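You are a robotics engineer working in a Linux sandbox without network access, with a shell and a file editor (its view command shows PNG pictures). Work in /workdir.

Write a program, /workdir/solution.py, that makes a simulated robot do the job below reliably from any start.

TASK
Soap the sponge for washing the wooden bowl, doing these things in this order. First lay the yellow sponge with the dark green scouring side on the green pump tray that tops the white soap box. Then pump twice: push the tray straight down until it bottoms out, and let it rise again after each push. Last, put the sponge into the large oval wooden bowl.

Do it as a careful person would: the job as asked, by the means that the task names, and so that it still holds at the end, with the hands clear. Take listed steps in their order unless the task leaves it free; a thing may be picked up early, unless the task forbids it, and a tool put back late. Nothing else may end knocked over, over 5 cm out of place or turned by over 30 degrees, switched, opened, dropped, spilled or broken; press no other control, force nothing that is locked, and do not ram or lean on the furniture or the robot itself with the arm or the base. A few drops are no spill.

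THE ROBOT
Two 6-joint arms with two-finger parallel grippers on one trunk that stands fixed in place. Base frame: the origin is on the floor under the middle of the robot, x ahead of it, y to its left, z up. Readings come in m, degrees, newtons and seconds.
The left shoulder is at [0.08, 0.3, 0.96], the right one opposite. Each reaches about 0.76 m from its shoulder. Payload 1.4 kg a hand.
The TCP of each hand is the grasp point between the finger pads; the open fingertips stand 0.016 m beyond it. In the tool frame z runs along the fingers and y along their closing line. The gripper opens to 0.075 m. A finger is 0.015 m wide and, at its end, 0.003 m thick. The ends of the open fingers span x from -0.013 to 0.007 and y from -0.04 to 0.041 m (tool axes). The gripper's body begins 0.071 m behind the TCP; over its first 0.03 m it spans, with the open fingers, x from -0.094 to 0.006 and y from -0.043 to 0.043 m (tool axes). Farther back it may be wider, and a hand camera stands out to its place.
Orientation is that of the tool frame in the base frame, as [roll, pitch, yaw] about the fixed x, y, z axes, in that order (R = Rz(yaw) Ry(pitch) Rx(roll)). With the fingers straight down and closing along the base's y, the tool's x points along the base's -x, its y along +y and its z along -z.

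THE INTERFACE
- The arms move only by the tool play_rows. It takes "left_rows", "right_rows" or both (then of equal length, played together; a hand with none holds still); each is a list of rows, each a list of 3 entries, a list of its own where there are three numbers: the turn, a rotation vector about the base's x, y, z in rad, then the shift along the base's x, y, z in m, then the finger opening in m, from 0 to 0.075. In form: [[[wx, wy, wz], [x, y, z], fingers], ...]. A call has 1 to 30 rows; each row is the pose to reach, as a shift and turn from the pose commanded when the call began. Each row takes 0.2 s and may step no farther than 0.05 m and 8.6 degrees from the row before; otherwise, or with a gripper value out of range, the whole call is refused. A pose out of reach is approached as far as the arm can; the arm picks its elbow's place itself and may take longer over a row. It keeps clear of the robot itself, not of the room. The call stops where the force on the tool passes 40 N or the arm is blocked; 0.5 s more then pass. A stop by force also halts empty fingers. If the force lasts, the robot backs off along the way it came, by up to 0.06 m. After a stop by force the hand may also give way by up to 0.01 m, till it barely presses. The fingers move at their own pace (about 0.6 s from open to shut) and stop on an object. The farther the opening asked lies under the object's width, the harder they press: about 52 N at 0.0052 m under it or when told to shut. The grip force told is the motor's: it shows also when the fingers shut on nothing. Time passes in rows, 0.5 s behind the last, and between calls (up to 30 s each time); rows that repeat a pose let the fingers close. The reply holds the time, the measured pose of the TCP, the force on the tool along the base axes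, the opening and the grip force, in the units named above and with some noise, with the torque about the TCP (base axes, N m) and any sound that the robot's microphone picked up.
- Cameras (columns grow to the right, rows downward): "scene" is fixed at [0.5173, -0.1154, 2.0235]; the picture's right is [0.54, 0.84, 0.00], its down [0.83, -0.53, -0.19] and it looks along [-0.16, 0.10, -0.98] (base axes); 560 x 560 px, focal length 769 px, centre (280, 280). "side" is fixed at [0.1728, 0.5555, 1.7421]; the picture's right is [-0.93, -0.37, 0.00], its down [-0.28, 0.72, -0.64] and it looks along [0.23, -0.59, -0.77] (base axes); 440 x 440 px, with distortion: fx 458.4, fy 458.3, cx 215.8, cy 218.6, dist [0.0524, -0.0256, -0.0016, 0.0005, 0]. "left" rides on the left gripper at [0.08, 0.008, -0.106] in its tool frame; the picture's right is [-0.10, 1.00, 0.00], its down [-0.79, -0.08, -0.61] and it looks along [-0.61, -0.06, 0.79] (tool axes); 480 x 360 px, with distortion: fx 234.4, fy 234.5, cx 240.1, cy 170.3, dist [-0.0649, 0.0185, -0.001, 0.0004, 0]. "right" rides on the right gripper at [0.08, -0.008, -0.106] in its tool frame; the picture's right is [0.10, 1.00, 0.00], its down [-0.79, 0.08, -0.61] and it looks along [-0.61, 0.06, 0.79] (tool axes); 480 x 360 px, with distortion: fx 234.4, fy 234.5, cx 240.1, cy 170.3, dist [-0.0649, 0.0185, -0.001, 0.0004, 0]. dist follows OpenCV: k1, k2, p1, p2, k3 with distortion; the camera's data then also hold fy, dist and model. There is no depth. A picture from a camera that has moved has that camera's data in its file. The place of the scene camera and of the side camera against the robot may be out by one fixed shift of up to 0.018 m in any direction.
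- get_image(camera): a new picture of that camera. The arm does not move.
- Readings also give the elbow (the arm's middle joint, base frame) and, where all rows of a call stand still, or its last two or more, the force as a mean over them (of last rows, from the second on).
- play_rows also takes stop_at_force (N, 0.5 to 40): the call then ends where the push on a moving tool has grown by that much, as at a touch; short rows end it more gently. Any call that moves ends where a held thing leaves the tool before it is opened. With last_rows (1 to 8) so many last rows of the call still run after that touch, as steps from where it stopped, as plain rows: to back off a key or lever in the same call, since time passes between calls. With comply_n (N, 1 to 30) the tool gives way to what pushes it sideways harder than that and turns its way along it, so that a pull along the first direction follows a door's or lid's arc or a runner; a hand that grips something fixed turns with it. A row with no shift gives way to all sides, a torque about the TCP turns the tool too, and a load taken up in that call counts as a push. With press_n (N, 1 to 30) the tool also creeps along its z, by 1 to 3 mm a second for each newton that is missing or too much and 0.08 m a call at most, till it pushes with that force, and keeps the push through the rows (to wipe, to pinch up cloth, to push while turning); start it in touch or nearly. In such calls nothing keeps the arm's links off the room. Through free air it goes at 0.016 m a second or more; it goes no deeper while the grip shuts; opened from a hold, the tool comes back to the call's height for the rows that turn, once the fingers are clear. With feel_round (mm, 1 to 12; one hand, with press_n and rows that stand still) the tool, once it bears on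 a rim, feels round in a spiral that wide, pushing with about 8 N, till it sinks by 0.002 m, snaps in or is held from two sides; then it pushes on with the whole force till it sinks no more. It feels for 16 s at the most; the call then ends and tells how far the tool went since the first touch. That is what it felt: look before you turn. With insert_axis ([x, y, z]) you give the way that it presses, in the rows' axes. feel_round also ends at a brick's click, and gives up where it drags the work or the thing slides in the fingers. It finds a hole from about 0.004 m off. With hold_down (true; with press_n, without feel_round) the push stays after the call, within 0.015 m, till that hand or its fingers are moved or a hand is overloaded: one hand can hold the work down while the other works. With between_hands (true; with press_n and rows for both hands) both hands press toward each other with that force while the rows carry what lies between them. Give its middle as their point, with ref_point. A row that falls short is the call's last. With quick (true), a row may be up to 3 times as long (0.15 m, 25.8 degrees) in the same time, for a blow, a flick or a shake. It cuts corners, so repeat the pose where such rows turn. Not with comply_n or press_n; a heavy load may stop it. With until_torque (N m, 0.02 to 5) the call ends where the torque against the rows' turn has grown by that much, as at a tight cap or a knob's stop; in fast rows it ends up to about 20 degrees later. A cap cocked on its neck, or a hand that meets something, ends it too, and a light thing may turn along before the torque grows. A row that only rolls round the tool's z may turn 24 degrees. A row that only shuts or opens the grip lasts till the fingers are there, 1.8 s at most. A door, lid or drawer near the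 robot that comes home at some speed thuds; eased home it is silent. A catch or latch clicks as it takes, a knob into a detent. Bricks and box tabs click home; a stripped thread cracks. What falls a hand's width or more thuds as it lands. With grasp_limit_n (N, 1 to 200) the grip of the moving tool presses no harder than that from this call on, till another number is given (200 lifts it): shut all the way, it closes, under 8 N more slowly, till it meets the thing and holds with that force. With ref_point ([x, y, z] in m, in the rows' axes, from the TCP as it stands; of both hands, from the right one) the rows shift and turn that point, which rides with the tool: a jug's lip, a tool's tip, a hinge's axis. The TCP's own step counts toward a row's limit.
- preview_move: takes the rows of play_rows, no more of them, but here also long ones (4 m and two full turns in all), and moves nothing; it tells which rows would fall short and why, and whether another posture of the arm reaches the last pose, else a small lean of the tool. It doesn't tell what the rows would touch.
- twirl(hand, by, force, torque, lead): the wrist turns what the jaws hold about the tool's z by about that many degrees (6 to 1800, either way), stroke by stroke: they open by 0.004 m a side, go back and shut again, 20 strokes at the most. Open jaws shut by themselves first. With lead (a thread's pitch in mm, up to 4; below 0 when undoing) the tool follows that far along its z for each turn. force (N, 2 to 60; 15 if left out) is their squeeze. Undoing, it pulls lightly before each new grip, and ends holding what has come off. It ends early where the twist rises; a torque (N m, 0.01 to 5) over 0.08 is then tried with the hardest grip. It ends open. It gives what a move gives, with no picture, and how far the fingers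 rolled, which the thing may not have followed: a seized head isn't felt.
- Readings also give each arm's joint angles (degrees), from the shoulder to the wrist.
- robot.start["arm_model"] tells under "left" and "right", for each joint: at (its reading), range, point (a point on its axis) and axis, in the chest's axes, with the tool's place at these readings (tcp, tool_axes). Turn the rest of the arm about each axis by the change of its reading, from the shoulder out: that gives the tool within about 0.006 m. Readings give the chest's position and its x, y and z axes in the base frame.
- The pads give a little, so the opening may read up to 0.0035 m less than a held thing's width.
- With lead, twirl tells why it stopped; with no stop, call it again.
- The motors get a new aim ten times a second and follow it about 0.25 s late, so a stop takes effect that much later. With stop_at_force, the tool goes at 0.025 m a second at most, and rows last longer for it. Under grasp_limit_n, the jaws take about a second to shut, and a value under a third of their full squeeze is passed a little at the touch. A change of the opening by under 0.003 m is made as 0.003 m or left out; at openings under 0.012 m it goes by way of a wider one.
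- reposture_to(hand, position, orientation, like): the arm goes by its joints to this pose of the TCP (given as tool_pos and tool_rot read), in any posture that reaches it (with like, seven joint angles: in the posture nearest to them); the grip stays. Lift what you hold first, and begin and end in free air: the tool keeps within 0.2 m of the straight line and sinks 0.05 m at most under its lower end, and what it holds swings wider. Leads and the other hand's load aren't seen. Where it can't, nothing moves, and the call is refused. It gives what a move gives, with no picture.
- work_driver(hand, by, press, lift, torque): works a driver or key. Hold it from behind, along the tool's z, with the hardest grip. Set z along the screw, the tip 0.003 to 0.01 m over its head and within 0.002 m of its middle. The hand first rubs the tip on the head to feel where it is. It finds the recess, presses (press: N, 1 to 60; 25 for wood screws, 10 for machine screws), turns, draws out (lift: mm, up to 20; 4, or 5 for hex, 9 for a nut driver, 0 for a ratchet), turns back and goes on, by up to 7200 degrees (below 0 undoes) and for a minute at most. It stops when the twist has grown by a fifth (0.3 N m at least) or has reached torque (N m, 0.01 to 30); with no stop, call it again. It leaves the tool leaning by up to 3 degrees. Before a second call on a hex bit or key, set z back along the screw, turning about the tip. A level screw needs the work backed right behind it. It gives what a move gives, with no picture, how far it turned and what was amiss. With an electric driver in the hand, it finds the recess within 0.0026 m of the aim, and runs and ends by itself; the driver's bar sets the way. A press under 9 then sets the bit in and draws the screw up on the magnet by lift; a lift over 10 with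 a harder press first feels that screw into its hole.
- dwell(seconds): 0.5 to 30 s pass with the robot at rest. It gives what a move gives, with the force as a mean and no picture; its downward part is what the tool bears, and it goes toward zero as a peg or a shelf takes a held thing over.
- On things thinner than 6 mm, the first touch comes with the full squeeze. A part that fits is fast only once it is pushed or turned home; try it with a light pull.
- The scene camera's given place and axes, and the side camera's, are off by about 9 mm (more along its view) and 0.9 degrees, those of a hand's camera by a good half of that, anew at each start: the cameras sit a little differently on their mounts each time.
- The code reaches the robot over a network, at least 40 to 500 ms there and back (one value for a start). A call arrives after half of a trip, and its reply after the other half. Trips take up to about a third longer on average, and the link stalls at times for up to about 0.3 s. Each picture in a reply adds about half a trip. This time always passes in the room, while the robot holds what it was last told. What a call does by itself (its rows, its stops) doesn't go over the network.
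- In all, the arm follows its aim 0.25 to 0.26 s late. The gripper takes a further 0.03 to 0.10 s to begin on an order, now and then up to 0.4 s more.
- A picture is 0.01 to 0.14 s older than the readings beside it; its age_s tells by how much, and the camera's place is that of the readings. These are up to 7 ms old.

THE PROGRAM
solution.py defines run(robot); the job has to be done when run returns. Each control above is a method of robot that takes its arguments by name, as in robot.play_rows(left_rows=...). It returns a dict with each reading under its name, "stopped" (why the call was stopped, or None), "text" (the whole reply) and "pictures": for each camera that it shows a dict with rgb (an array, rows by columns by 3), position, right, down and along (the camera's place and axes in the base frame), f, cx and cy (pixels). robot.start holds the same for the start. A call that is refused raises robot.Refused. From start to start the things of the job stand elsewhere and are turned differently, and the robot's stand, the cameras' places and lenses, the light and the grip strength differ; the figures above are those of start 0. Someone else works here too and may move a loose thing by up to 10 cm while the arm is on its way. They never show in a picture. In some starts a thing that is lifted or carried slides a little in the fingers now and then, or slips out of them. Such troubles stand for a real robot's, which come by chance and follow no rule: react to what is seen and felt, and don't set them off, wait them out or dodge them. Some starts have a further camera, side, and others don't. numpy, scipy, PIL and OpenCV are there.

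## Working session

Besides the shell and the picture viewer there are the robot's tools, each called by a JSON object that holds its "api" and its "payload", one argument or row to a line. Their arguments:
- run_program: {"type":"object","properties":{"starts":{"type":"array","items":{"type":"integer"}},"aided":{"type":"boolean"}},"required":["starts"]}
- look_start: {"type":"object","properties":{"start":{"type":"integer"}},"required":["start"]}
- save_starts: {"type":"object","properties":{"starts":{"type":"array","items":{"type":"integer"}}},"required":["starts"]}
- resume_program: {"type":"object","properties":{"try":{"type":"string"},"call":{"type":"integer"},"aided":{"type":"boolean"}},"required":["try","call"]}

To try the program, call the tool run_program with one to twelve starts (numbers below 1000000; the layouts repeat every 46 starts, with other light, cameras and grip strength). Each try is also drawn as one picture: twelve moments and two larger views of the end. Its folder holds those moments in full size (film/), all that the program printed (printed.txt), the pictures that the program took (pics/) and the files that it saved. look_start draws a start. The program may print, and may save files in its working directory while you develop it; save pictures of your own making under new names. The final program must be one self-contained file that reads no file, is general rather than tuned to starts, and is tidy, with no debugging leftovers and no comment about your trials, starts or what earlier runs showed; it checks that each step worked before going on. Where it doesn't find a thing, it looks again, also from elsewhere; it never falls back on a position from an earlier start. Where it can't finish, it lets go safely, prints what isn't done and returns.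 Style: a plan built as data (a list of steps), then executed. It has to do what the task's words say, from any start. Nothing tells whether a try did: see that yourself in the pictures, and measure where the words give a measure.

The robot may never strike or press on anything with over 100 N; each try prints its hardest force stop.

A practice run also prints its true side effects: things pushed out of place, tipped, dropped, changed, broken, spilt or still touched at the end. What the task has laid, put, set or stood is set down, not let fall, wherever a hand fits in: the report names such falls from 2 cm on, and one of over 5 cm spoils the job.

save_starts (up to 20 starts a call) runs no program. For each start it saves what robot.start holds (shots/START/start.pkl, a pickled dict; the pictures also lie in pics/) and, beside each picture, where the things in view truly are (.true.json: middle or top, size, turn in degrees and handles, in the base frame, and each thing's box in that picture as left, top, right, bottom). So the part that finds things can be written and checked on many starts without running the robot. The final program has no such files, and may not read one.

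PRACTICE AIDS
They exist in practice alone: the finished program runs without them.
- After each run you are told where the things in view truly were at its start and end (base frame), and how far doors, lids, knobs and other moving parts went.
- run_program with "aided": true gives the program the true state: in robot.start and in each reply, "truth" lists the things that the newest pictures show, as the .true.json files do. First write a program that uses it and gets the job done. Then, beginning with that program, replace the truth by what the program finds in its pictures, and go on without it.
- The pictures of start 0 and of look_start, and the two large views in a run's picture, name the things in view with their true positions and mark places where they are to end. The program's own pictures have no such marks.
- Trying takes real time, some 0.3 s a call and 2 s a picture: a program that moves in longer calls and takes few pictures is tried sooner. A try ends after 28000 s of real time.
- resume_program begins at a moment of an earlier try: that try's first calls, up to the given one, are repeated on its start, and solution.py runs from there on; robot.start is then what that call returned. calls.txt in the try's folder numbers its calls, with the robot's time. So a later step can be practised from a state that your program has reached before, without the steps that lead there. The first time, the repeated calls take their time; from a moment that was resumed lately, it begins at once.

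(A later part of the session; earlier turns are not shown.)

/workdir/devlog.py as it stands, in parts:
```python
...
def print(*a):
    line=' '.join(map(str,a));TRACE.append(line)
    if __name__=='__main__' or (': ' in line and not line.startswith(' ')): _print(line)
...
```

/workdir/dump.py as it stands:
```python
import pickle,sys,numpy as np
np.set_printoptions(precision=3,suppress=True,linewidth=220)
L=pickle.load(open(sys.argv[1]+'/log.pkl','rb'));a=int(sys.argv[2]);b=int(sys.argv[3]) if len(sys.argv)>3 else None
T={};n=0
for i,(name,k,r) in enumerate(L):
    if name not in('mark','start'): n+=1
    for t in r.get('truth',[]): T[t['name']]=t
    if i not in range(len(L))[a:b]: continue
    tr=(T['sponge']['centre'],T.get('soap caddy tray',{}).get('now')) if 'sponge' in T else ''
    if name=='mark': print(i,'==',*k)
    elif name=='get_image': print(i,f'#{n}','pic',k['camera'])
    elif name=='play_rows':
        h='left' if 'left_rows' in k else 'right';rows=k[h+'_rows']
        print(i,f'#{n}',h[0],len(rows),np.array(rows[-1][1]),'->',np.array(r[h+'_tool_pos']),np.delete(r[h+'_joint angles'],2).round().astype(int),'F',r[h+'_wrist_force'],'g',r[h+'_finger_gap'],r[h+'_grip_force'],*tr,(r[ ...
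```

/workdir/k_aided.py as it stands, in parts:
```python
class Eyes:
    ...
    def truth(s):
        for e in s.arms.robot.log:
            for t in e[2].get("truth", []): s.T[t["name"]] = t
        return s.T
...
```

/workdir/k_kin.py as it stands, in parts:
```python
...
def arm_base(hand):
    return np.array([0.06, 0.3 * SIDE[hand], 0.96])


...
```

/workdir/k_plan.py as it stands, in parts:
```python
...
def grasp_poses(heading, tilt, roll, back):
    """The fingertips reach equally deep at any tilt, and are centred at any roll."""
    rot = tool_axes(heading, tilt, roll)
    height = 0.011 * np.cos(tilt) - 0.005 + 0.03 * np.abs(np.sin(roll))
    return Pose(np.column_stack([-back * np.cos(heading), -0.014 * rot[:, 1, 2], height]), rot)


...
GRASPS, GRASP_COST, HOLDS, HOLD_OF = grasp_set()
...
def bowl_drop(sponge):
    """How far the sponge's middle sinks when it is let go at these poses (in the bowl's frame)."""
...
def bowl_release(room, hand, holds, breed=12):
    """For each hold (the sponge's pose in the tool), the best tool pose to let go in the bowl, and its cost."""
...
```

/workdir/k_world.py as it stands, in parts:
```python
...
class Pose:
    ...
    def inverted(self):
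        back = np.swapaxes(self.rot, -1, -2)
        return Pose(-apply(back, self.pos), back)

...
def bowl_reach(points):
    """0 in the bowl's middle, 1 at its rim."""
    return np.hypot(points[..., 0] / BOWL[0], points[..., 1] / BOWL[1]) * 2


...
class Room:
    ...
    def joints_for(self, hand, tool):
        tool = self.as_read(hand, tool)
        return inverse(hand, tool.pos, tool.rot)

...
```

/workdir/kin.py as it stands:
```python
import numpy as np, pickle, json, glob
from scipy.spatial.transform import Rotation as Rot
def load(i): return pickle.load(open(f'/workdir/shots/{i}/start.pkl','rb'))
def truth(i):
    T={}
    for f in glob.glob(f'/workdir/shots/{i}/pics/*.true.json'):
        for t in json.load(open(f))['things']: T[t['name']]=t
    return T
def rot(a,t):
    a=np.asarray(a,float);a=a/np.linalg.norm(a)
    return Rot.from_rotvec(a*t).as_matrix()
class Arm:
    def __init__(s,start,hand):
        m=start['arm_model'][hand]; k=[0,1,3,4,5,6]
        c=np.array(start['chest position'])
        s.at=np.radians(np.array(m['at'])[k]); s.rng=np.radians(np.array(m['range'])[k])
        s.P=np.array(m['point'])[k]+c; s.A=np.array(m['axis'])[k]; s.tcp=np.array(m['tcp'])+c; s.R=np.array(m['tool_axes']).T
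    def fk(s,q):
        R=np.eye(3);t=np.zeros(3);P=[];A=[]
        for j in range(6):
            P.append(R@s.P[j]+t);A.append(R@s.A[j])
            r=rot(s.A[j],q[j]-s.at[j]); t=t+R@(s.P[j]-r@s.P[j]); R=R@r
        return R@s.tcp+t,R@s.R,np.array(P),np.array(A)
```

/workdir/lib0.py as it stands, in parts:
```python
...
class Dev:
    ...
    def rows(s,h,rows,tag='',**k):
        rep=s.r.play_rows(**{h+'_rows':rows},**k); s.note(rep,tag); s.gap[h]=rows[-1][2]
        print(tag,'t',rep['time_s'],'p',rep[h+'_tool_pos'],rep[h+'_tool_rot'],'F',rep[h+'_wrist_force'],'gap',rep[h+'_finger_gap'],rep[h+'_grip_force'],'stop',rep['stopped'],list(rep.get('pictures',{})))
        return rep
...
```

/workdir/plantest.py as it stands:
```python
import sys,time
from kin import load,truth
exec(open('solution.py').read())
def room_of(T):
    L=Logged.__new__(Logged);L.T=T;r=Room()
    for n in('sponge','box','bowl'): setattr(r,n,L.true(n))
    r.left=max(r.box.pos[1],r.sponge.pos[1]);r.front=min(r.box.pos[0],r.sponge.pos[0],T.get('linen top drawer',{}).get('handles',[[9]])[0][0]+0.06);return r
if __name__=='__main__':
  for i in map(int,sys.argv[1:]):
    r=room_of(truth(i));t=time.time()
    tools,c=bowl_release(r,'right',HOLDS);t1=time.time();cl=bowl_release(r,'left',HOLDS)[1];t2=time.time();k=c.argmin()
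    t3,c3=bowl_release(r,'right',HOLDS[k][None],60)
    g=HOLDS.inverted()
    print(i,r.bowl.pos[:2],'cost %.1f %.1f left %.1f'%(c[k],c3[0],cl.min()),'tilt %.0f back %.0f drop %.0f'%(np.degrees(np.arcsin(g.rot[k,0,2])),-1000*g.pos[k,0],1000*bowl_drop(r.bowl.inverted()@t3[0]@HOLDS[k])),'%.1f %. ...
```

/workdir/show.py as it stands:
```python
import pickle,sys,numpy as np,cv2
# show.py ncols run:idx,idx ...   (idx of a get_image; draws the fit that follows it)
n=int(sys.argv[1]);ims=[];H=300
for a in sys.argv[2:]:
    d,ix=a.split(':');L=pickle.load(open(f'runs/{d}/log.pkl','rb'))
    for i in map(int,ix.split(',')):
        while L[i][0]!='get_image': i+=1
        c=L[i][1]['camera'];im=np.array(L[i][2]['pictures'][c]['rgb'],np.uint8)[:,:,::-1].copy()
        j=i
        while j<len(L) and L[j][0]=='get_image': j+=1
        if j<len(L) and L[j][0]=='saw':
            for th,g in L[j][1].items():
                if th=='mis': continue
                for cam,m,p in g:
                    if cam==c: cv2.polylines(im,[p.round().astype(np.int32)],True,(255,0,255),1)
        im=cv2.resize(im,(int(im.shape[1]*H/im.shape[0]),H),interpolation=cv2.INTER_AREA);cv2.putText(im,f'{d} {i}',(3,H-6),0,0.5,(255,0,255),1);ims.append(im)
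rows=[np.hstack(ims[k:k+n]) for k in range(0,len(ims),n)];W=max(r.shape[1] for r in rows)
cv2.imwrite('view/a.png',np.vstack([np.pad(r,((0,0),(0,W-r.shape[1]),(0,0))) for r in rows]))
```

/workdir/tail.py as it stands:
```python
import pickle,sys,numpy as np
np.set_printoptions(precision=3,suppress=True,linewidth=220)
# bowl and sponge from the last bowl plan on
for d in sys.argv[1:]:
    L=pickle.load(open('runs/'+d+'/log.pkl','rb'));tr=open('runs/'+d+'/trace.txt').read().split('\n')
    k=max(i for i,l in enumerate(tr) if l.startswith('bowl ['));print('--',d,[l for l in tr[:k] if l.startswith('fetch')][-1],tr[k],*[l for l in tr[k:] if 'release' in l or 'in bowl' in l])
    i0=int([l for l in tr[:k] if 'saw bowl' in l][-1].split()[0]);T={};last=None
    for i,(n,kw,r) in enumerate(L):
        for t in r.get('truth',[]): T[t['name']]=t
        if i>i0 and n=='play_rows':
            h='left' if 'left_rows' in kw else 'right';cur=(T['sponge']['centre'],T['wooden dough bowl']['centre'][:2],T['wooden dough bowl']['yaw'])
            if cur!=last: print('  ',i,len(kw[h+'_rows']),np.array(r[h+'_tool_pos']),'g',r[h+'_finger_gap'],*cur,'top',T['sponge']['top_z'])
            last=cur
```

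```bash
cd /workdir && export OMP_NUM_THREADS=1 && cat > t.py <<'E'
import sys
sys.argv=sys.argv[:1]
exec(open('plantest.py').read().split("if __name__=='__main__':\n  for")[0])
g=HOLDS.inverted();rows=[]
for i in range(46):
    r=room_of(truth(i))
    tools,c=bowl_release(r,'right',HOLDS);k=(c+np.array([GRASP_COST[HOLD_OF==j].min() for j in range(len(c))])).argmin()
    t3,c3=bowl_release(r,'right',HOLDS[k][None],60);s=r.bowl.inverted()@t3[0]@HOLDS[k]
    q=np.degrees(r.joints_for('right',t3[0])[0]).round().astype(int)
    rows.append((np.linalg.norm((r.bowl.pos-arm_base('right'))[:2]),'%2d %s yaw %3.0f cost %4.1f tilt %3.0f back %3.0f drop %2.0f z %2.0f reach %.2f axis_z %.2f tool_z %.2f y_z %.2f %s'%(i,r.bowl.pos[:2],np.degrees(r.bowl.yaw)%180,c3[0],np.degrees(np.arcsin(g.rot[k,0,2])),-1000*g.pos[k,0],1000*bowl_drop(s),1000*s.pos[2]-27,bowl_reach(s.pos),s.rot[2,0],t3[0].rot[2,2],t3[0].rot[2,1],q)))
for d,l in sorted(rows): print('%.3f'%d,l)
E
time python t.py; python tail.py 014_start16 014_start15 014_start13 014_start14
```

```text
0.508 43 [ 0.567 -0.275] yaw 165 cost  0.1 tilt  10 back   0 drop  5 z 17 reach 0.37 axis_z -0.24 tool_z -0.99 y_z 0.11 [  2  39  57  77  -2 107]
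0.535 39 [ 0.593 -0.25 ] yaw 176 cost  0.2 tilt  10 back   0 drop  6 z 15 reach 0.36 axis_z -0.06 tool_z -0.98 y_z 0.17 [ 5 42 50 77  4 79]
0.536 24 [ 0.591 -0.229] yaw   6 cost  0.0 tilt  20 back  -0 drop  4 z 14 reach 0.40 axis_z 0.43 tool_z -0.70 y_z 0.00 [ 8 45 54 35 -1 -1]
0.552 25 [ 0.605 -0.214] yaw  64 cost  0.2 tilt  20 back  -0 drop -4 z 18 reach 0.53 axis_z 0.47 tool_z -0.66 y_z -0.13 [ 11  50  46  39 -21 -29]
0.553  9 [ 0.608 -0.223] yaw 170 cost  0.0 tilt  20 back  -0 drop  5 z 18 reach 0.42 axis_z 0.45 tool_z -0.68 y_z 0.04 [ 9 49 47 37  0  3]
0.554 20 [ 0.597 -0.165] yaw  39 cost  0.1 tilt  20 back  -0 drop  4 z 17 reach 0.44 axis_z 0.48 tool_z -0.66 y_z -0.08 [ 15  50  48  35  -8 -14]
0.588  3 [ 0.645 -0.238] yaw 173 cost  0.1 tilt  40 back   0 drop  1 z 18 reach 0.46 axis_z -0.25 tool_z -0.90 y_z -0.08 [  6  43  49  63  -7 -26]
0.616 28 [ 0.676 -0.283] yaw 162 cost  0.3 tilt  40 back   0 drop  3 z 18 reach 0.46 axis_z -0.14 tool_z -0.85 y_z -0.01 [  2  45  47  57  -8 -15]
0.628  4 [ 0.672 -0.157] yaw  87 cost  1.1 tilt  40 back   0 drop  5 z 15 reach 0.30 axis_z 0.00 tool_z -0.76 y_z 0.06 [12 50 43 47 -1  4]
0.642 17 [ 0.702 -0.3  ] yaw 162 cost  0.7 tilt  50 back  13 drop  6 z 16 reach 0.38 axis_z -0.24 tool_z -0.80 y_z -0.09 [ -1  47  45  52  -9 -21]
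0.646 30 [ 0.7   -0.209] yaw  87 cost  1.9 tilt  50 back -13 drop  5 z 18 reach 0.34 axis_z -0.08 tool_z -0.70 y_z 0.05 [ 8 52 41 41  1  6]
0.659 42 [ 0.709 -0.185] yaw 167 cost  1.8 tilt  50 back  13 drop  6 z 17 reach 0.42 axis_z -0.21 tool_z -0.78 y_z 0.10 [13 50 41 50  2 12]
0.662 23 [ 0.714 -0.199] yaw  82 cost  3.6 tilt  40 back   0 drop  7 z 15 reach 0.27 axis_z 0.10 tool_z -0.69 y_z 0.18 [ 7 58 32 44 -7  8]
0.664 36 [ 0.687 -0.08 ] yaw 163 cost  1.9 tilt  50 back   0 drop  3 z 18 reach 0.41 axis_z -0.17 tool_z -0.74 y_z -0.22 [ 22  53  38  47   5 -13]
0.671 19 [ 0.73  -0.272] yaw   6 cost  2.1 tilt  40 back  13 drop  5 z 17 reach 0.39 axis_z -0.03 tool_z -0.75 y_z 0.28 [ 4 51 42 46  4 30]
0.674 14 [ 0.72  -0.164] yaw 172 cost  2.2 tilt  60 back  13 drop  5 z 15 reach 0.38 axis_z -0.32 tool_z -0.74 y_z -0.23 [ 13  51  43  44   3 -16]
0.674 10 [ 0.731 -0.236] yaw  88 cost  9.9 tilt  50 back  13 drop 13 z 36 reach 0.54 axis_z 0.09 tool_z -0.53 y_z -0.34 [ -2  59  34  30  -5 -27]
0.676 13 [ 0.732 -0.227] yaw 176 cost  3.2 tilt  50 back  13 drop  3 z 18 reach 0.45 axis_z -0.24 tool_z -0.74 y_z 0.44 [ 7 53 39 46 -3 37]
0.678 37 [ 0.701 -0.078] yaw  54 cost  3.1 tilt  40 back   0 drop  8 z 18 reach 0.39 axis_z 0.10 tool_z -0.70 y_z 0.03 [18 54 38 43  9 11]
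0.683 35 [ 0.742 -0.262] yaw   1 cost  3.6 tilt  60 back   0 drop  4 z 23 reach 0.50 axis_z -0.31 tool_z -0.72 y_z 0.27 [ 3 51 41 44 -6 17]
0.686 45 [ 0.746 -0.283] yaw  91 cost  9.9 tilt  10 back -13 drop 22 z 24 reach 0.18 axis_z 0.74 tool_z -0.53 y_z 0.03 [ 2 57 37 28  0  2]
0.693 11 [ 0.74  -0.166] yaw 168 cost  3.9 tilt  50 back   0 drop  7 z 21 reach 0.43 axis_z -0.09 tool_z -0.70 y_z -0.15 [ 13  56  34  45   2 -10]
0.697  0 [ 0.746 -0.178] yaw 177 cost  5.1 tilt  50 back  26 drop  5 z 22 reach 0.45 axis_z -0.14 tool_z -0.64 y_z 0.54 [15 58 33 39  7 51]
0.700 34 [ 0.754 -0.207] yaw   5 cost  6.1 tilt  60 back  13 drop  5 z 24 reach 0.48 axis_z -0.37 tool_z -0.65 y_z 0.65 [ 7 57 36 38 -7 53]
0.703 18 [ 0.741 -0.126] yaw   0 cost  6.2 tilt  50 back  13 drop  8 z 26 reach 0.49 axis_z -0.10 tool_z -0.67 y_z 0.38 [16 58 31 43 -3 28]
0.704  1 [ 0.753 -0.177] yaw 167 cost  7.3 tilt  50 back   0 drop 12 z 26 reach 0.45 axis_z -0.05 tool_z -0.68 y_z -0.07 [13 58 30 45  5 -1]
0.707 33 [ 0.758 -0.186] yaw 119 cost 11.2 tilt  10 back -26 drop 25 z 27 reach 0.23 axis_z 0.82 tool_z -0.42 y_z 0.03 [  8  57  38  20 -11  -3]
0.712 21 [ 0.771 -0.331] yaw 123 cost 12.0 tilt  10 back -26 drop 26 z 28 reach 0.28 axis_z 0.81 tool_z -0.43 y_z -0.01 [ -4  57  37  22 -14  -8]
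0.712 38 [ 0.745 -0.105] yaw  80 cost 11.6 tilt  10 back -26 drop 25 z 27 reach 0.23 axis_z 0.83 tool_z -0.41 y_z 0.04 [15 56 40 17  2  3]
0.714  8 [ 0.766 -0.192] yaw   9 cost 10.4 tilt  40 back   0 drop 18 z 28 reach 0.43 axis_z 0.16 tool_z -0.64 y_z 0.19 [10 58 30 41  5 18]
0.715 32 [ 0.768 -0.197] yaw  28 cost 10.0 tilt  40 back -13 drop 20 z 28 reach 0.44 axis_z 0.26 tool_z -0.57 y_z 0.08 [ 8 54 40 31  7 11]
0.716  5 [ 0.767 -0.188] yaw 110 cost 13.2 tilt -10 back -26 drop 29 z 31 reach 0.29 axis_z 0.96 tool_z -0.44 y_z -0.02 [11 56 38 22  7  2]
0.719  2 [ 0.772 -0.201] yaw 173 cost 11.9 tilt -50 back -26 drop 27 z 29 reach 0.35 axis_z 0.94 tool_z -0.49 y_z -0.00 [11 47 53 20  9  5]
0.723 29 [ 0.772 -0.174] yaw 146 cost  8.8 tilt -60 back -26 drop 14 z 36 reach 0.54 axis_z 0.91 tool_z -0.59 y_z 0.00 [11 49 44 34 -7 -5]
0.726 44 [ 0.786 -0.313] yaw  26 cost 12.0 tilt -50 back -26 drop 28 z 30 reach 0.33 axis_z 0.94 tool_z -0.49 y_z 0.03 [-1 53 42 25  9  8]
0.727 15 [ 0.786 -0.262] yaw 162 cost  9.2 tilt -60 back -26 drop 14 z 38 reach 0.57 axis_z 0.90 tool_z -0.57 y_z 0.01 [  1  46  49  32 -17 -12]
0.732 26 [ 0.788 -0.227] yaw  58 cost 13.6 tilt -10 back -26 drop 29 z 31 reach 0.28 axis_z 0.97 tool_z -0.39 y_z 0.01 [ 4 58 37 18  4  2]
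0.735  7 [ 0.786 -0.183] yaw 154 cost 13.4 tilt -20 back -26 drop 30 z 32 reach 0.33 axis_z 0.99 tool_z -0.43 y_z -0.03 [11 55 40 21  0 -2]
0.738  6 [ 0.784 -0.155] yaw  44 cost 14.0 tilt -30 back -26 drop 29 z 31 reach 0.32 axis_z 1.00 tool_z -0.41 y_z 0.02 [13 55 42 19 14  7]
0.742 31 [ 0.79  -0.165] yaw  25 cost 13.7 tilt -30 back -26 drop 29 z 31 reach 0.32 axis_z 1.00 tool_z -0.42 y_z 0.02 [13 56 39 21 16  9]
0.744 40 [ 0.793 -0.171] yaw  77 cost 14.7 tilt -40 back -26 drop 26 z 40 reach 0.50 axis_z 0.98 tool_z -0.48 y_z 0.02 [10 56 35 28  7  5]
0.745 16 [ 0.801 -0.225] yaw 151 cost 10.8 tilt -60 back -26 drop 16 z 40 reach 0.56 axis_z 0.90 tool_z -0.56 y_z -0.04 [11 52 38 34  6  1]
0.745 41 [ 0.789 -0.145] yaw 165 cost 10.7 tilt -60 back -26 drop 16 z 40 reach 0.58 axis_z 0.91 tool_z -0.57 y_z 0.02 [14 52 38 35 -3 -1]
0.754 12 [ 0.811 -0.234] yaw 102 cost 16.8 tilt -40 back -26 drop 29 z 46 reach 0.49 axis_z 0.96 tool_z -0.39 y_z 0.04 [ 4 54 42 17 -6  0]
0.757 22 [ 0.817 -0.283] yaw  97 cost 17.3 tilt -40 back -26 drop 29 z 45 reach 0.49 axis_z 0.96 tool_z -0.40 y_z 0.05 [ 2 57 36 21 -3  2]
0.760 27 [ 0.81  -0.177] yaw  80 cost 16.8 tilt -40 back -26 drop 28 z 44 reach 0.49 axis_z 0.96 tool_z -0.40 y_z -0.03 [10 57 36 21  8  2]
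-- 014_start16 fetch right 19.1 40.0 -0.026 relay right 27.2 bowl [14.9] drop 26 [ 9. 47. 52. 23.  1.  1.]   175 release r g10.0 32mm true-believed [ 2 -2  0] top 49 at [ 0.715 -0.201  0.983]   in bowl right 51.6
   170 28 [ 0.698 -0.201  1.022] g 0.0325 [0.713, -0.198, 0.998] [0.801, -0.225] -29.0 top 1.047
   171 4 [ 0.701 -0.202  1.006] g 0.0325 [0.715, -0.201, 0.983] [0.801, -0.225] -29.0 top 1.032
   176 5 [ 0.7   -0.203  1.005] g 0.075 [0.787, -0.201, 0.938] [0.801, -0.225] -29.0 top 0.954
   177 6 [ 0.664 -0.21   1.02 ] g 0.075 [0.785, -0.199, 0.938] [0.8, -0.223] -26.0 top 0.954
-- 014_start15 fetch right 20.9 60.0 0.013 relay left 23.4 bowl [14.6] drop 24 [ 6. 56. 34. 34. -1. -2.]   120 release r g12.3 31mm true-believed [ 5  2 -9] top 21 at [ 0.71  -0.234  0.977]   in bowl right 72.8
   113 29 [ 0.717 -0.231  0.999] g 0.0309 [0.71, -0.231, 0.978] [0.786, -0.262] 162.0 top 0.999
   114 1 [ 0.717 -0.232  0.99 ] g 0.0309 [0.71, -0.232, 0.969] [0.786, -0.262] 162.0 top 0.991
   115 2 [ 0.717 -0.233  0.988] g 0.0309 [0.71, -0.234, 0.966] [0.786, -0.262] 162.0 top 0.988
   116 2 [ 0.717 -0.233  0.999] g 0.0309 [0.71, -0.234, 0.977] [0.786, -0.262] 162.0 top 0.998
   121 5 [ 0.717 -0.236  1.002] g 0.075 [0.712, -0.235, 0.95] [0.782, -0.264] 157.0 top 0.979
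   122 5 [ 0.675 -0.241  1.028] g 0.075 [0.712, -0.235, 0.95] [0.782, -0.264] 158.0 top 0.979
-- 014_start13 fetch right 6.3 40.0 0.013 relay right 13.4 bowl [4.] drop 5 [ 8. 55. 36. 49.  4. 53.]   159 release r g12.0 31mm true-believed [ 1 -1 -4] top 29 at [ 0.683 -0.194  0.953]   in bowl right 75.6
   152 30 [ 0.668 -0.186  0.98 ] g 0.0311 [0.681, -0.191, 0.963] [0.732, -0.227] 176.0 top 0.992
   153 3 [ 0.671 -0.187  0.973] g 0.0311 [0.684, -0.192, 0.956] [0.732, -0.227] 176.0 top 0.986
   154 1 [ 0.673 -0.188  0.966] g 0.0311 [0.686, -0.193, 0.951] [0.732, -0.227] 176.0 top 0.98
   155 2 [ 0.67  -0.188  0.97 ] g 0.0311 [0.683, -0.194, 0.953] [0.732, -0.227] 176.0 top 0.983
   160 5 [ 0.667 -0.188  0.969] g 0.075 [0.685, -0.196, 0.952] [0.731, -0.226] 177.0 top 0.983
   161 6 [ 0.639 -0.187  0.996] g 0.075 [0.672, -0.198, 0.952] [0.719, -0.226] 180.0 top 0.982
   162 28 [ 0.467 -0.153  1.15 ] g 0.075 [0.671, -0.198, 0.952] [0.719, -0.226] -180.0 top 0.982
-- 014_start14 fetch right 11.7 60.0 -0.026 relay left 20.0 bowl [4.6] drop 1 [14. 55. 36. 47. -0. 45.]   118 release r g9.8 30mm true-believed [ 0 -5  1] top 35 at [ 0.676 -0.114  0.958]   in bowl right 72.7
   112 30 [ 0.659 -0.097  1.016] g 0.0304 [0.686, -0.099, 1.01] [0.72, -0.164] -8.0 top 1.042
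   113 6 [ 0.651 -0.116  0.979] g 0.0304 [0.677, -0.117, 0.969] [0.72, -0.164] -8.0 top 1.005
   114 3 [ 0.65  -0.113  0.967] g 0.0304 [0.676, -0.114, 0.958] [0.72, -0.164] -8.0 top 0.993
   119 5 [ 0.653 -0.113  0.97 ] g 0.075 [0.673, -0.117, 0.96] [0.719, -0.163] -7.0 top 0.998
   120 5 [ 0.623 -0.123  0.988] g 0.0748 [0.648, -0.122, 0.962] [0.7, -0.165] -4.0 top 1.002
   121 28 [ 0.453 -0.205  1.163] g 0.075 [0.643, -0.123, 0.965] [0.7, -0.165] -4.0 top 1.008
real	1m22.554s
user	1m19.692s
sys	0m2.795s
```

```bash
cd /workdir && export OMP_NUM_THREADS=1 && python tail.py 013_start12 013_start22 014_start27 013_start5 013_start6 014_start7 013_start8 013_start1 014_start10 014_start11 014_start17 2>&1 | cut -c1-230
```

```text
-- 013_start12 fetch right 20.1 40.0 0.026 relay right 27.3 bowl [19.1] drop 32 [12. 60. 33. 18. 20.  3.]   154 release r g10.3 31mm true-believed [ 5 -1 -3] top 50 at [ 0.773 -0.212  0.983]   in bowl right 29.7
   146 28 [ 0.751 -0.206  1.036] g 0.0314 [0.772, -0.21, 1.004] [0.811, -0.234] -78.0 top 1.054
   147 4 [ 0.752 -0.207  1.011] g 0.0314 [0.771, -0.212, 0.977] [0.811, -0.234] -78.0 top 1.027
   148 2 [ 0.753 -0.207  1.013] g 0.0314 [0.772, -0.212, 0.979] [0.811, -0.234] -78.0 top 1.03
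   149 1 [ 0.753 -0.206  1.012] g 0.0314 [0.773, -0.212, 0.977] [0.811, -0.234] -78.0 top 1.028
   150 1 [ 0.753 -0.208  1.017] g 0.0314 [0.773, -0.212, 0.983] [0.811, -0.234] -78.0 top 1.034
   155 5 [ 0.752 -0.207  1.016] g 0.075 [0.784, -0.214, 0.969] [0.811, -0.234] -78.0 top 1.017
-- 013_start22 fetch right 19.4 40.0 -0.026 relay left 27.2 bowl [17.2] drop 29 [ 4. 58. 36. 18.  6.  2.]   106 release r g9.8 34mm true-believed [  5   4 -10] top 50 at [ 0.773 -0.272  0.974]   in bowl right 30.9
   101 28 [ 0.758 -0.273  1.019] g 0.0337 [0.773, -0.272, 0.976] [0.817, -0.283] -83.0 top 1.027
   102 2 [ 0.758 -0.273  1.017] g 0.0337 [0.773, -0.272, 0.974] [0.817, -0.283] -83.0 top 1.024
   107 5 [ 0.758 -0.273  1.017] g 0.075 [0.781, -0.275, 0.969] [0.817, -0.283] -83.0 top 1.017
   108 21 [ 0.501 -0.213  1.137] g 0.075 [0.779, -0.274, 0.969] [0.817, -0.283] -83.0 top 1.017
-- 014_start27 fetch right 21.5 30.0 -0.026 relay right 28.8 bowl [18.5] drop 33 [ 7. 55. 40. 18.  1. -2.]   145 release r g8.1 32mm true-believed [5 0 8] top 49 at [ 0.76  -0.217  0.99 ]   in bowl right 63.1
   139 30 [ 0.745 -0.211  1.034] g 0.0324 [0.763, -0.207, 1.01] [0.81, -0.177] -100.0 top 1.059
   140 2 [ 0.745 -0.222  1.03 ] g 0.0324 [0.762, -0.217, 1.005] [0.81, -0.177] -100.0 top 1.053
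   141 3 [ 0.744 -0.22   1.016] g 0.0324 [0.76, -0.217, 0.99] [0.81, -0.177] -100.0 top 1.039
   146 5 [ 0.744 -0.22   1.016] g 0.0745 [0.767, -0.212, 0.969] [0.81, -0.177] -100.0 top 1.017
   147 5 [ 0.701 -0.226  1.023] g 0.0745 [0.766, -0.212, 0.969] [0.81, -0.177] -100.0 top 1.017
-- 013_start5 fetch right 15.9 20.0 -0.026 relay right 23.1 bowl [13.9] drop 29 [11. 56. 38. 26.  1.  5.]   124 release r g7.7 33mm true-believed [6 7 2] top 49 at [ 0.731 -0.161  0.971]   in bowl right 23.1
   118 30 [ 0.72  -0.166  1.013] g 0.0328 [0.73, -0.158, 0.98] [0.767, -0.188] 110.0 top 1.03
   119 1 [ 0.721 -0.167  1.011] g 0.0328 [0.731, -0.159, 0.978] [0.767, -0.188] 110.0 top 1.028
   120 2 [ 0.722 -0.169  1.003] g 0.0328 [0.731, -0.161, 0.971] [0.767, -0.188] 110.0 top 1.02
   125 5 [ 0.722 -0.167  1.004] g 0.075 [0.725, -0.159, 0.97] [0.767, -0.188] 110.0 top 1.017
   126 17 [ 0.444 -0.132  1.111] g 0.075 [0.725, -0.159, 0.969] [0.767, -0.188] 110.0 top 1.017
-- 013_start6 fetch right 18.8 40.0 -0.026 relay right 26.2 bowl [13.2] drop 29 [ 9. 56. 39. 25.  8.  8.]   135 release r g9.5 31mm true-believed [7 1 3] top 49 at [ 0.746 -0.204  0.974]   in bowl right 0.0   in bowl scene 7.5
   130 27 [ 0.727 -0.205  1.004] g 0.0314 [0.745, -0.204, 0.981] [0.784, -0.155] -136.0 top 1.031
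   131 2 [ 0.729 -0.205  0.997] g 0.0314 [0.746, -0.204, 0.974] [0.784, -0.155] -136.0 top 1.023
   136 5 [ 0.728 -0.206  0.994] g 0.0746 [0.749, -0.198, 0.972] [0.784, -0.155] -136.0 top 1.023
   137 24 [ 0.443 -0.134  1.145] g 0.0746 [0.746, -0.193, 0.971] [0.784, -0.155] -136.0 top 1.02
-- 014_start7 fetch right 16.7 20.0 0.026 relay right 23.8 bowl [13.6] drop 29 [ 9. 55. 39. 24. -1.  2.]   135 release r g10.0 31mm true-believed [ 6 -3 -2] top 50 at [ 0.734 -0.179  0.969]   in bowl right 57.7
   129 30 [ 0.711 -0.164  1.031] g 0.0308 [0.717, -0.164, 0.997] [0.786, -0.183] -26.0 top 1.046
   130 6 [ 0.727 -0.181  1.01 ] g 0.0308 [0.732, -0.178, 0.975] [0.786, -0.183] -26.0 top 1.025
   131 2 [ 0.728 -0.182  1.003] g 0.0308 [0.733, -0.179, 0.969] [0.786, -0.183] -26.0 top 1.019
   136 5 [ 0.728 -0.182  1.003] g 0.0748 [0.729, -0.179, 0.97] [0.786, -0.183] -26.0 top 1.017
   137 6 [ 0.689 -0.189  1.013] g 0.0748 [0.727, -0.18, 0.97] [0.786, -0.183] -27.0 top 1.017
-- 013_start8 fetch right 15.5 60.0 -0.026 relay right 23.6 bowl [11.9] drop 26 [ 8. 61. 36. 26.  1. 88.]   145 release r g9.6 32mm true-believed [7 0 3] top 38 at [ 0.779 -0.168  0.968]   in bowl right 44.3
   138 30 [ 0.745 -0.131  1.077] g 0.032 [0.775, -0.141, 1.06] [0.766, -0.192] -171.0 top 1.094
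   139 8 [ 0.749 -0.158  1.002] g 0.032 [0.776, -0.168, 0.979] [0.766, -0.192] -171.0 top 1.018
   140 3 [ 0.75  -0.159  0.993] g 0.032 [0.778, -0.168, 0.971] [0.766, -0.192] -171.0 top 1.01
   141 1 [ 0.751 -0.159  0.989] g 0.032 [0.779, -0.168, 0.968] [0.766, -0.192] -171.0 top 1.006
   146 5 [ 0.75  -0.16   0.985] g 0.075 [0.777, -0.144, 0.956] [0.766, -0.192] -171.0 top 0.99
   147 30 [ 0.531 -0.104  1.093] g 0.075 [0.779, -0.14, 0.963] [0.766, -0.192] -171.0 top 1.004
-- 013_start1 fetch right 15.2 60.0 -0.0 relay left 20.7 bowl [6.8] drop 10 [13. 57. 30. 47.  3. -3.]   113 release r g9.2 32mm true-believed [ 8 -1 -3] top 27 at [ 0.675 -0.173  0.967]   in bowl right 7.6
   107 30 [ 0.669 -0.132  1.042] g 0.0324 [0.673, -0.132, 1.026] [0.753, -0.177] 167.0 top 1.047
   108 7 [ 0.672 -0.17   0.988] g 0.0324 [0.674, -0.17, 0.972] [0.753, -0.177] 167.0 top 0.998
   109 2 [ 0.673 -0.172  0.983] g 0.0324 [0.675, -0.173, 0.967] [0.753, -0.177] 167.0 top 0.994
   114 5 [ 0.673 -0.172  0.983] g 0.0749 [0.677, -0.171, 0.952] [0.753, -0.177] 167.0 top 0.983
-- 014_start10 fetch right 9.7 40.0 0.013 relay right 17.0 bowl [6.6] drop 13 [ 6. 61. 30. 38.  3.  2.]   150 release r g8.0 33mm true-believed [ 5  3 -2] top 25 at [ 0.706 -0.235  0.956]   in bowl right 70.6
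   145 22 [ 0.71  -0.234  0.979] g 0.0329 [0.703, -0.232, 0.968] [0.731, -0.236] 88.0 top 0.995
   146 4 [ 0.714 -0.236  0.964] g 0.0329 [0.706, -0.235, 0.956] [0.731, -0.236] 88.0 top 0.981
   151 5 [ 0.713 -0.236  0.958] g 0.0745 [0.711, -0.236, 0.942] [0.731, -0.236] 88.0 top 0.963
   152 6 [ 0.678 -0.242  0.979] g 0.0745 [0.709, -0.236, 0.942] [0.728, -0.235] 89.0 top 0.962
-- 014_start11 fetch right 14.3 30.0 -0.013 relay right 21.5 bowl [11.2] drop 22 [12. 55. 36. 40. -5. -7.]   155 release r g8.3 32mm true-believed [ 5  6 -6] top 26 at [ 0.676 -0.148  0.961]   in bowl right 81.2
   148 27 [ 0.68  -0.151  0.981] g 0.0319 [0.675, -0.147, 0.963] [0.74, -0.166] 168.0 top 0.99
   149 1 [ 0.681 -0.152  0.982] g 0.0319 [0.676, -0.148, 0.963] [0.74, -0.166] 168.0 top 0.99
   150 1 [ 0.68  -0.152  0.982] g 0.0319 [0.675, -0.149, 0.963] [0.74, -0.166] 168.0 top 0.99
   151 1 [ 0.681 -0.152  0.977] g 0.0319 [0.676, -0.148, 0.96] [0.74, -0.166] 168.0 top 0.986
   156 5 [ 0.679 -0.154  0.97 ] g 0.075 [0.676, -0.149, 0.947] [0.74, -0.166] 168.0 top 0.972
   157 5 [ 0.642 -0.17   0.994] g 0.075 [0.669, -0.153, 0.949] [0.737, -0.165] 169.0 top 0.976
-- 014_start17 fetch right 2.2 50.0 0.0 relay left 9.6 bowl [1.] drop 2 [ -2.  48.  44.  51.  -9. -20.]   112 release r g8.3 32mm true-believed [-3 -1  1] top 26 at [ 0.634 -0.303  0.958]   in bowl right 80.9
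   106 30 [ 0.633 -0.302  0.979] g 0.0322 [0.632, -0.302, 0.966] [0.702, -0.3] 162.0 top 0.991
   107 1 [ 0.634 -0.302  0.978] g 0.0322 [0.633, -0.302, 0.964] [0.702, -0.3] 162.0 top 0.989
   108 2 [ 0.634 -0.303  0.971] g 0.0322 [0.634, -0.303, 0.958] [0.702, -0.3] 162.0 top 0.984
   113 5 [ 0.635 -0.303  0.969] g 0.0749 [0.637, -0.301, 0.952] [0.702, -0.3] 162.0 top 0.983
   114 6 [ 0.604 -0.312  0.998] g 0.0749 [0.636, -0.301, 0.952] [0.702, -0.3] 162.0 top 0.983
```

```bash
cd /workdir && export OMP_NUM_THREADS=1 && grep -n "" runs/014_start16/trace.txt | tail -32 | cut -c1-200; cat > t.py <<'E'
import sys
sys.argv=sys.argv[:1]
exec(open('plantest.py').read().split("if __name__=='__main__':\n  for")[0])
r=room_of(truth(16))
for tilt,back in((-40,-.026),(-60,-.026),(-20,-.026),(60,.026)):
    h=grasp_poses(np.zeros(1),np.radians([tilt]),np.zeros(1),np.array([back])).inverted()
    t,c=bowl_release(r,'right',h,60);s=r.bowl.inverted()@t[0]@h[0]
    print(tilt,c,bowl_drop(s),s.pos,s.rot[:,0],np.degrees(r.joints_for('right',t[0])[0]).round(),t[0].pos,(t[0]@h[0]).pos)
E
python t.py
```

```text
47:fetch right 30.1 60.0 -0.0 relay left 27.0
48:  116 saw sponge 1.00 d[-3 -2  0] -2° mis z7 [-1  2  0] S
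49:  off [ 8.  1. 29.] 1.0
50:  120 saw sponge 0.97 d[-3  0 -1] -1° mis z5 [-1  2  0] S
51:  off [1. 1. 3.] 1.0
52:  123 glance sponge 0.83 [ 1  1 -3]
53:  lateral -1.0
54:  126 before g0.0 off [-0.3  0.5  1.2] [0.53  0.144 0.973]
55:  127 before g5.1 off [-0.8  0.8  0.2] [0.53  0.143 0.971]
56:  129 gripped l g8.6 30mm true-believed [ 3  0 -5] top 20 at [0.53  0.144 0.979]
57:  131 lifted l g8.1 30mm true-believed [ 3  0 -4] top 20 at [0.529 0.145 1.011]
58:  137 release l g9.1 31mm true-believed [ 2 -5 -6] top 19 at [ 0.543 -0.076  0.929]
59:  140 saw sponge 1.00 d[-3  2  0] -1° mis z8 [0 1 0] S
60:fetch right 19.1 40.0 -0.026 relay right 27.2
61:  146 saw sponge 1.00 d[-1 -7  0] -2° mis z8 [1 1 0] S
62:  off [17.  6. 23.] 1.0
63:  150 saw sponge 1.00 d[ 0 -5  0] -2° mis z7 [0 2 0] S
64:  off [0. 1. 0.] 1.0
65:  153 glance sponge 0.72 [-2  0  3]
66:  lateral -0.1
67:  156 before g0.0 off [-0.7  0.1  0.7] [ 0.543 -0.077  0.926]
68:  157 before g6.0 off [-0.3  0.7 -1. ] [ 0.543 -0.078  0.926]
69:  159 gripped r g10.7 30mm true-believed [ 2  4 -3] top 18 at [ 0.544 -0.079  0.931]
70:  161 lifted r g9.3 32mm true-believed [ 1  4 -3] top 18 at [ 0.542 -0.08   0.95 ]
71:  165 vantage r g10.0 32mm true-believed [5 5 4] top 50 at [ 0.543 -0.156  1.044]
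72:  168 saw bowl 0.71/0.57/0.52 d[0 2 0] -1° mis z-1 [ 1  1 -2] S
73:bowl [14.9] drop 26 [ 9. 47. 52. 23.  1.  1.]
74:  173 saw bowl 0.56/0.42 d[13  6  0] -1° S
75:  175 release r g10.0 32mm true-believed [ 2 -2  0] top 49 at [ 0.715 -0.201  0.983]
76:  in bowl right 51.6
77:== 181 #151 take the hands clear
78:Done: the sponge is soaped and lies in the bowl.
-40 [13.72] 0.02859639914368137 [-0.057 -0.005  0.058] [-0.219 -0.133  0.967] [ 9. 55. 41. 19.  2. -1.] [ 0.739 -0.202  0.992] [ 0.749 -0.202  0.968]
-60 [10.822] 0.016179749234927647 [-0.091 -0.02   0.067] [-0.388 -0.213  0.897] [11. 52. 38. 34.  6.  1.] [ 0.7   -0.198  1.   ] [ 0.712 -0.198  0.977]
-20 [13.965] 0.029822935987008466 [-0.054 -0.012  0.059] [0.034 0.079 0.996] [ 8. 56. 39. 19.  1. -2.] [ 0.744 -0.209  0.995] [ 0.748 -0.21   0.969]
60 [22.208] 0.035076709733115954 [-0.082  0.025  0.082] [ 0.747  0.664 -0.024] [  8.  58.  32.  31. -10.   9.] [ 0.716 -0.169  0.993] [ 0.741 -0.164  0.992]
```

```bash
cd /workdir && export OMP_NUM_THREADS=1 && python dump.py runs/014_start9 22 53 | cut -c1-210; python show.py 3 014_start9:34,44,49
```

```text
22 #20 pic right
24 #22 r 3 [ 0.007 -0.004 -0.02 ] -> [0.427 0.017 0.942] [ 49  34  73  52 126  56] F [-3.1, -1.8, 0.1] g 0.0751 0.1 [0.417, 0.016, 0.926] -0.0 
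25 #23 r 5 [0. 0. 0.] -> [0.427 0.017 0.942] [ 49  34  73  52 126  56] F [-1.8, 0.0, 0.0] g 0.0455 7.0 [0.417, 0.016, 0.927] -0.0 stopped in row 2 (right hand): the held thing left the tool; the comma
26 #24 r 2 [0.    0.    0.014] -> [0.427 0.016 0.952] [ 49  34  71  54 126  56] F [0.6, 1.3, -1.5] g 0.0451 5.9 [0.417, 0.015, 0.934] -0.0 
27 #25 r 5 [0. 0. 0.] -> [0.426 0.017 0.953] [ 49  34  70  55 126  56] F [0.7, 0.6, 0.6] g 0.0344 8.0 [0.417, 0.015, 0.934] -0.0 stopped in row 2 (right hand): the held thing left the tool; the comma
28 #26 pic right
29 #27 r 4 [0.   0.   0.03] -> [0.425 0.017 0.953] [ 49  34  70  55 126  56] F [1.2, 1.1, 0.4] g 0.0333 8.6 [0.416, 0.015, 0.934] -0.0 stopped in row 1 (right hand): the held thing left the tool; the comma
30 #28 pic right
31 #29 r 30 [-0.068  0.126  0.07 ] -> [0.361 0.141 1.02 ] [ 54  39  48  57  81 -17] F [3.8, 4.5, 1.5] g 0.0333 9.1 [0.358, 0.124, 1.001] -0.0 
32 #30 r 3 [-0.011 -0.    -0.006] -> [0.35  0.142 1.012] [ 55  39  50  57  80 -15] F [0.2, -0.8, -1.9] g 0.0333 8.4 [0.346, 0.126, 0.994] -0.0 
33 #31 pic right
34 #32 pic right
36 #34 r 22 [ 0.04  -0.432  0.099] -> [ 0.385 -0.289  1.116] [ -3  -5  82  68  74 -24] F [5.0, -0.5, 4.9] g 0.0333 8.8 [0.374, -0.291, 1.105] -0.0 
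37 #35 pic scene
38 #36 pic side
39 #37 pic left
40 #38 pic right
42 #40 r 19 [ 0.046  0.371 -0.085] -> [0.433 0.079 1.036] [ 44  37  48  58  82 -14] F [-6.8, -6.5, -6.0] g 0.0333 8.6 [0.427, 0.065, 1.019] -0.0 
43 #41 pic right
44 #42 pic right
46 #44 r 6 [-0.043  0.084 -0.017] -> [0.391 0.163 1.018] [55 47 35 58 93  2] F [5.1, 4.5, 3.6] g 0.0333 8.5 [0.385, 0.15, 0.998] -0.0 
47 #45 r 4 [ 0.007  0.009 -0.025] -> [0.395 0.173 0.997] [56 48 38 53 94  2] F [3.0, 3.3, 3.3] g 0.0333 8.6 [0.39, 0.159, 0.976] 0.0004 
48 #46 r 1 [ 0.002 -0.    -0.003] -> [0.397 0.173 0.993] [55 48 39 52 93  2] F [-2.9, -3.3, 0.7] g 0.0333 9.5 [0.39, 0.16, 0.973] 0.0026 
49 #47 pic right
51 #49 pic right
52 #50 r 5 [0. 0. 0.] -> [0.397 0.173 0.993] [56 48 39 52 94  2] F [0.9, 1.8, 1.8] g 0.0751 0.1 [0.39, 0.16, 0.973] -0.0 
```

View /workdir/view/a.png

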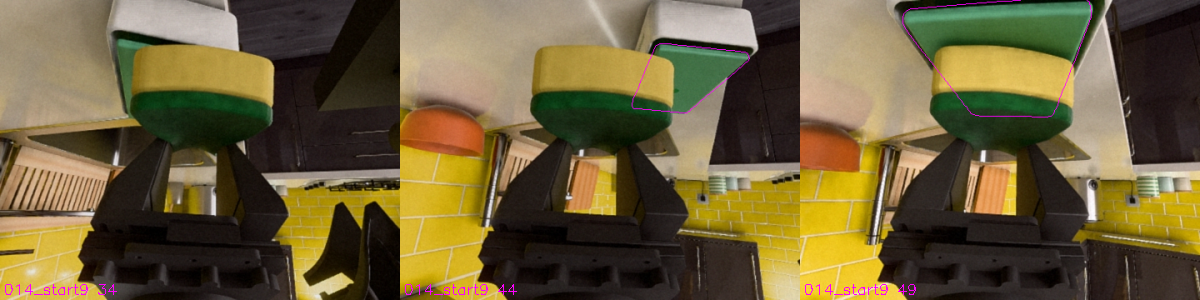

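```bash
cd /workdir && export OMP_NUM_THREADS=1 && cat > t.py <<'E'
import pickle,glob,numpy as np
seen=set()
for d in sorted(glob.glob('runs/01[0-4]_*')):
    try: L=pickle.load(open(d+'/log.pkl','rb'))
    except Exception: continue
    for i,(n,k,r) in enumerate(L):
        if n=='play_rows' and r['stopped']:
            h='left' if 'left_rows' in k else 'right';rows=k[h+'_rows']
            print(d[5:],i,len(rows),rows[-1][2],'gap',r[h+'_finger_gap'],r[h+'_grip_force'],r['stopped'][:60])
            if r['stopped'][-30:] not in seen: seen.add(r['stopped'][-30:]);print('   ',r['stopped'])
E
python t.py
```

```text
010_start0 28 5 0.032 gap 0.0314 9.5 stopped in row 2 (right hand): the held thing left the tool;
    stopped in row 2 (right hand): the held thing left the tool; the commanded pose is now the measured one
010_start0 90 5 0.032 gap 0.0312 9.1 stopped in row 1 (right hand): the held thing left the tool;
011_start12 41 5 0.032 gap 0.0319 9.0 stopped in row 2 (left hand): the held thing left the tool; 
011_start18 25 5 0.032 gap 0.0319 3.9 stopped in row 2 (left hand): the held thing left the tool; 
011_start18 81 5 0.032 gap 0.0323 5.4 stopped in row 3 (left hand): the held thing left the tool; 
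011_start2 43 5 0.032 gap 0.0311 7.5 stopped in row 4 (left hand): the held thing left the tool; 
011_start36 88 5 0.032 gap 0.0318 1.1 stopped in row 3 (left hand): the held thing left the tool; 
013_start12 44 5 0.032 gap 0.0249 13.8 stopped in row 2 (left hand): the held thing left the tool; 
013_start12 106 5 0.032 gap 0.0312 10.3 stopped in row 2 (left hand): the held thing left the tool; 
013_start12 134 5 0.032 gap 0.0314 10.8 stopped in row 2 (right hand): the held thing left the tool;
013_start36 128 5 0.032 gap 0.0318 9.5 stopped in row 2 (right hand): the held thing left the tool;
013_start4 25 5 0.032 gap 0.0338 10.3 stopped in row 5 (left hand): the held thing left the tool; 
013_start5 29 5 0.032 gap 0.0321 6.3 stopped in row 5 (left hand): the held thing left the tool; 
013_start5 82 5 0.032 gap 0.0302 8.9 stopped in row 2 (left hand): the held thing left the tool; 
013_start6 119 5 0.032 gap 0.0317 10.2 stopped in row 2 (right hand): the held thing left the tool;
013_start8 32 22 0.032 gap 0.0315 1.0 stopped in row 1 (right hand): the held thing left the tool;
013_start8 58 5 0.032 gap 0.032 8.0 stopped in row 2 (right hand): the held thing left the tool;
013_start8 128 5 0.032 gap 0.032 10.2 stopped in row 2 (right hand): the held thing left the tool;
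014_start10 33 5 0.032 gap 0.0329 7.0 stopped in row 1 (left hand): the held thing left the tool; 
014_start10 101 5 0.046 gap 0.0459 6.2 stopped in row 2 (left hand): the held thing left the tool; 
014_start10 103 5 0.032 gap 0.034 8.9 stopped in row 2 (left hand): the held thing left the tool; 
014_start10 133 5 0.046 gap 0.0457 6.4 stopped in row 2 (right hand): the held thing left the tool;
014_start10 135 5 0.032 gap 0.0329 7.3 stopped in row 1 (right hand): the held thing left the tool;
014_start11 30 5 0.046 gap 0.0456 5.5 stopped in row 1 (left hand): the held thing left the tool; 
014_start11 32 5 0.032 gap 0.0343 7.3 stopped in row 2 (left hand): the held thing left the tool; 
014_start11 138 5 0.032 gap 0.0338 7.3 stopped in row 2 (right hand): the held thing left the tool;
014_start13 109 5 0.032 gap 0.0342 7.0 stopped in row 1 (left hand): the held thing left the tool; 
014_start13 142 5 0.032 gap 0.0311 11.8 stopped in row 2 (right hand): the held thing left the tool;
014_start14 102 5 0.032 gap 0.0304 9.6 stopped in row 2 (right hand): the held thing left the tool;
014_start15 30 5 0.032 gap 0.0303 7.9 stopped in row 1 (left hand): the held thing left the tool; 
014_start15 103 5 0.032 gap 0.0309 12.6 stopped in row 1 (right hand): the held thing left the tool;
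014_start16 33 5 0.046 gap 0.0457 6.1 stopped in row 3 (right hand): the held thing left the tool;
014_start16 64 5 0.046 gap 0.0457 6.1 stopped in row 3 (left hand): the held thing left the tool; 
014_start16 66 5 0.032 gap 0.0297 11.5 stopped in row 1 (left hand): the held thing left the tool; 
014_start16 128 5 0.032 gap 0.0305 8.6 stopped in row 2 (left hand): the held thing left the tool; 
014_start16 158 5 0.032 gap 0.0302 10.7 stopped in row 1 (right hand): the held thing left the tool;
014_start17 33 5 0.032 gap 0.0304 7.8 stopped in row 2 (left hand): the held thing left the tool; 
014_start17 94 5 0.046 gap 0.0452 6.1 stopped in row 3 (right hand): the held thing left the tool;
014_start17 96 5 0.032 gap 0.0322 8.7 stopped in row 2 (right hand): the held thing left the tool;
014_start27 32 2 0.046 gap 0.0464 4.6 stopped in row 2 (left hand): the held thing left the tool; 
014_start27 33 5 0.032 gap 0.0317 7.1 stopped in row 1 (left hand): the held thing left the tool; 
014_start27 95 5 0.032 gap 0.032 8.3 stopped in row 3 (left hand): the held thing left the tool; 
014_start27 128 5 0.032 gap 0.0338 8.0 stopped in row 2 (right hand): the held thing left the tool;
014_start7 28 5 0.046 gap 0.0454 5.8 stopped in row 3 (left hand): the held thing left the tool; 
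014_start7 30 5 0.032 gap 0.0311 9.5 stopped in row 1 (left hand): the held thing left the tool; 
014_start7 89 5 0.032 gap 0.0297 10.1 stopped in row 2 (left hand): the held thing left the tool; 
014_start7 118 5 0.032 gap 0.0308 10.3 stopped in row 2 (right hand): the held thing left the tool;
014_start9 25 5 0.046 gap 0.0455 7.0 stopped in row 2 (right hand): the held thing left the tool;
014_start9 27 5 0.032 gap 0.0344 8.0 stopped in row 2 (right hand): the held thing left the tool;
014_start9 29 4 0.032 gap 0.0333 8.6 stopped in row 1 (right hand): the held thing left the tool;
014_start9 100 5 0.032 gap 0.0296 12.1 stopped in row 2 (right hand): the held thing left the tool;
014_start9 176 5 0.032 gap 0.0303 10.3 stopped in row 2 (right hand): the held thing left the tool;
014_start9 226 5 0.032 gap 0.0303 6.4 stopped in row 2 (right hand): the held thing left the tool;
```

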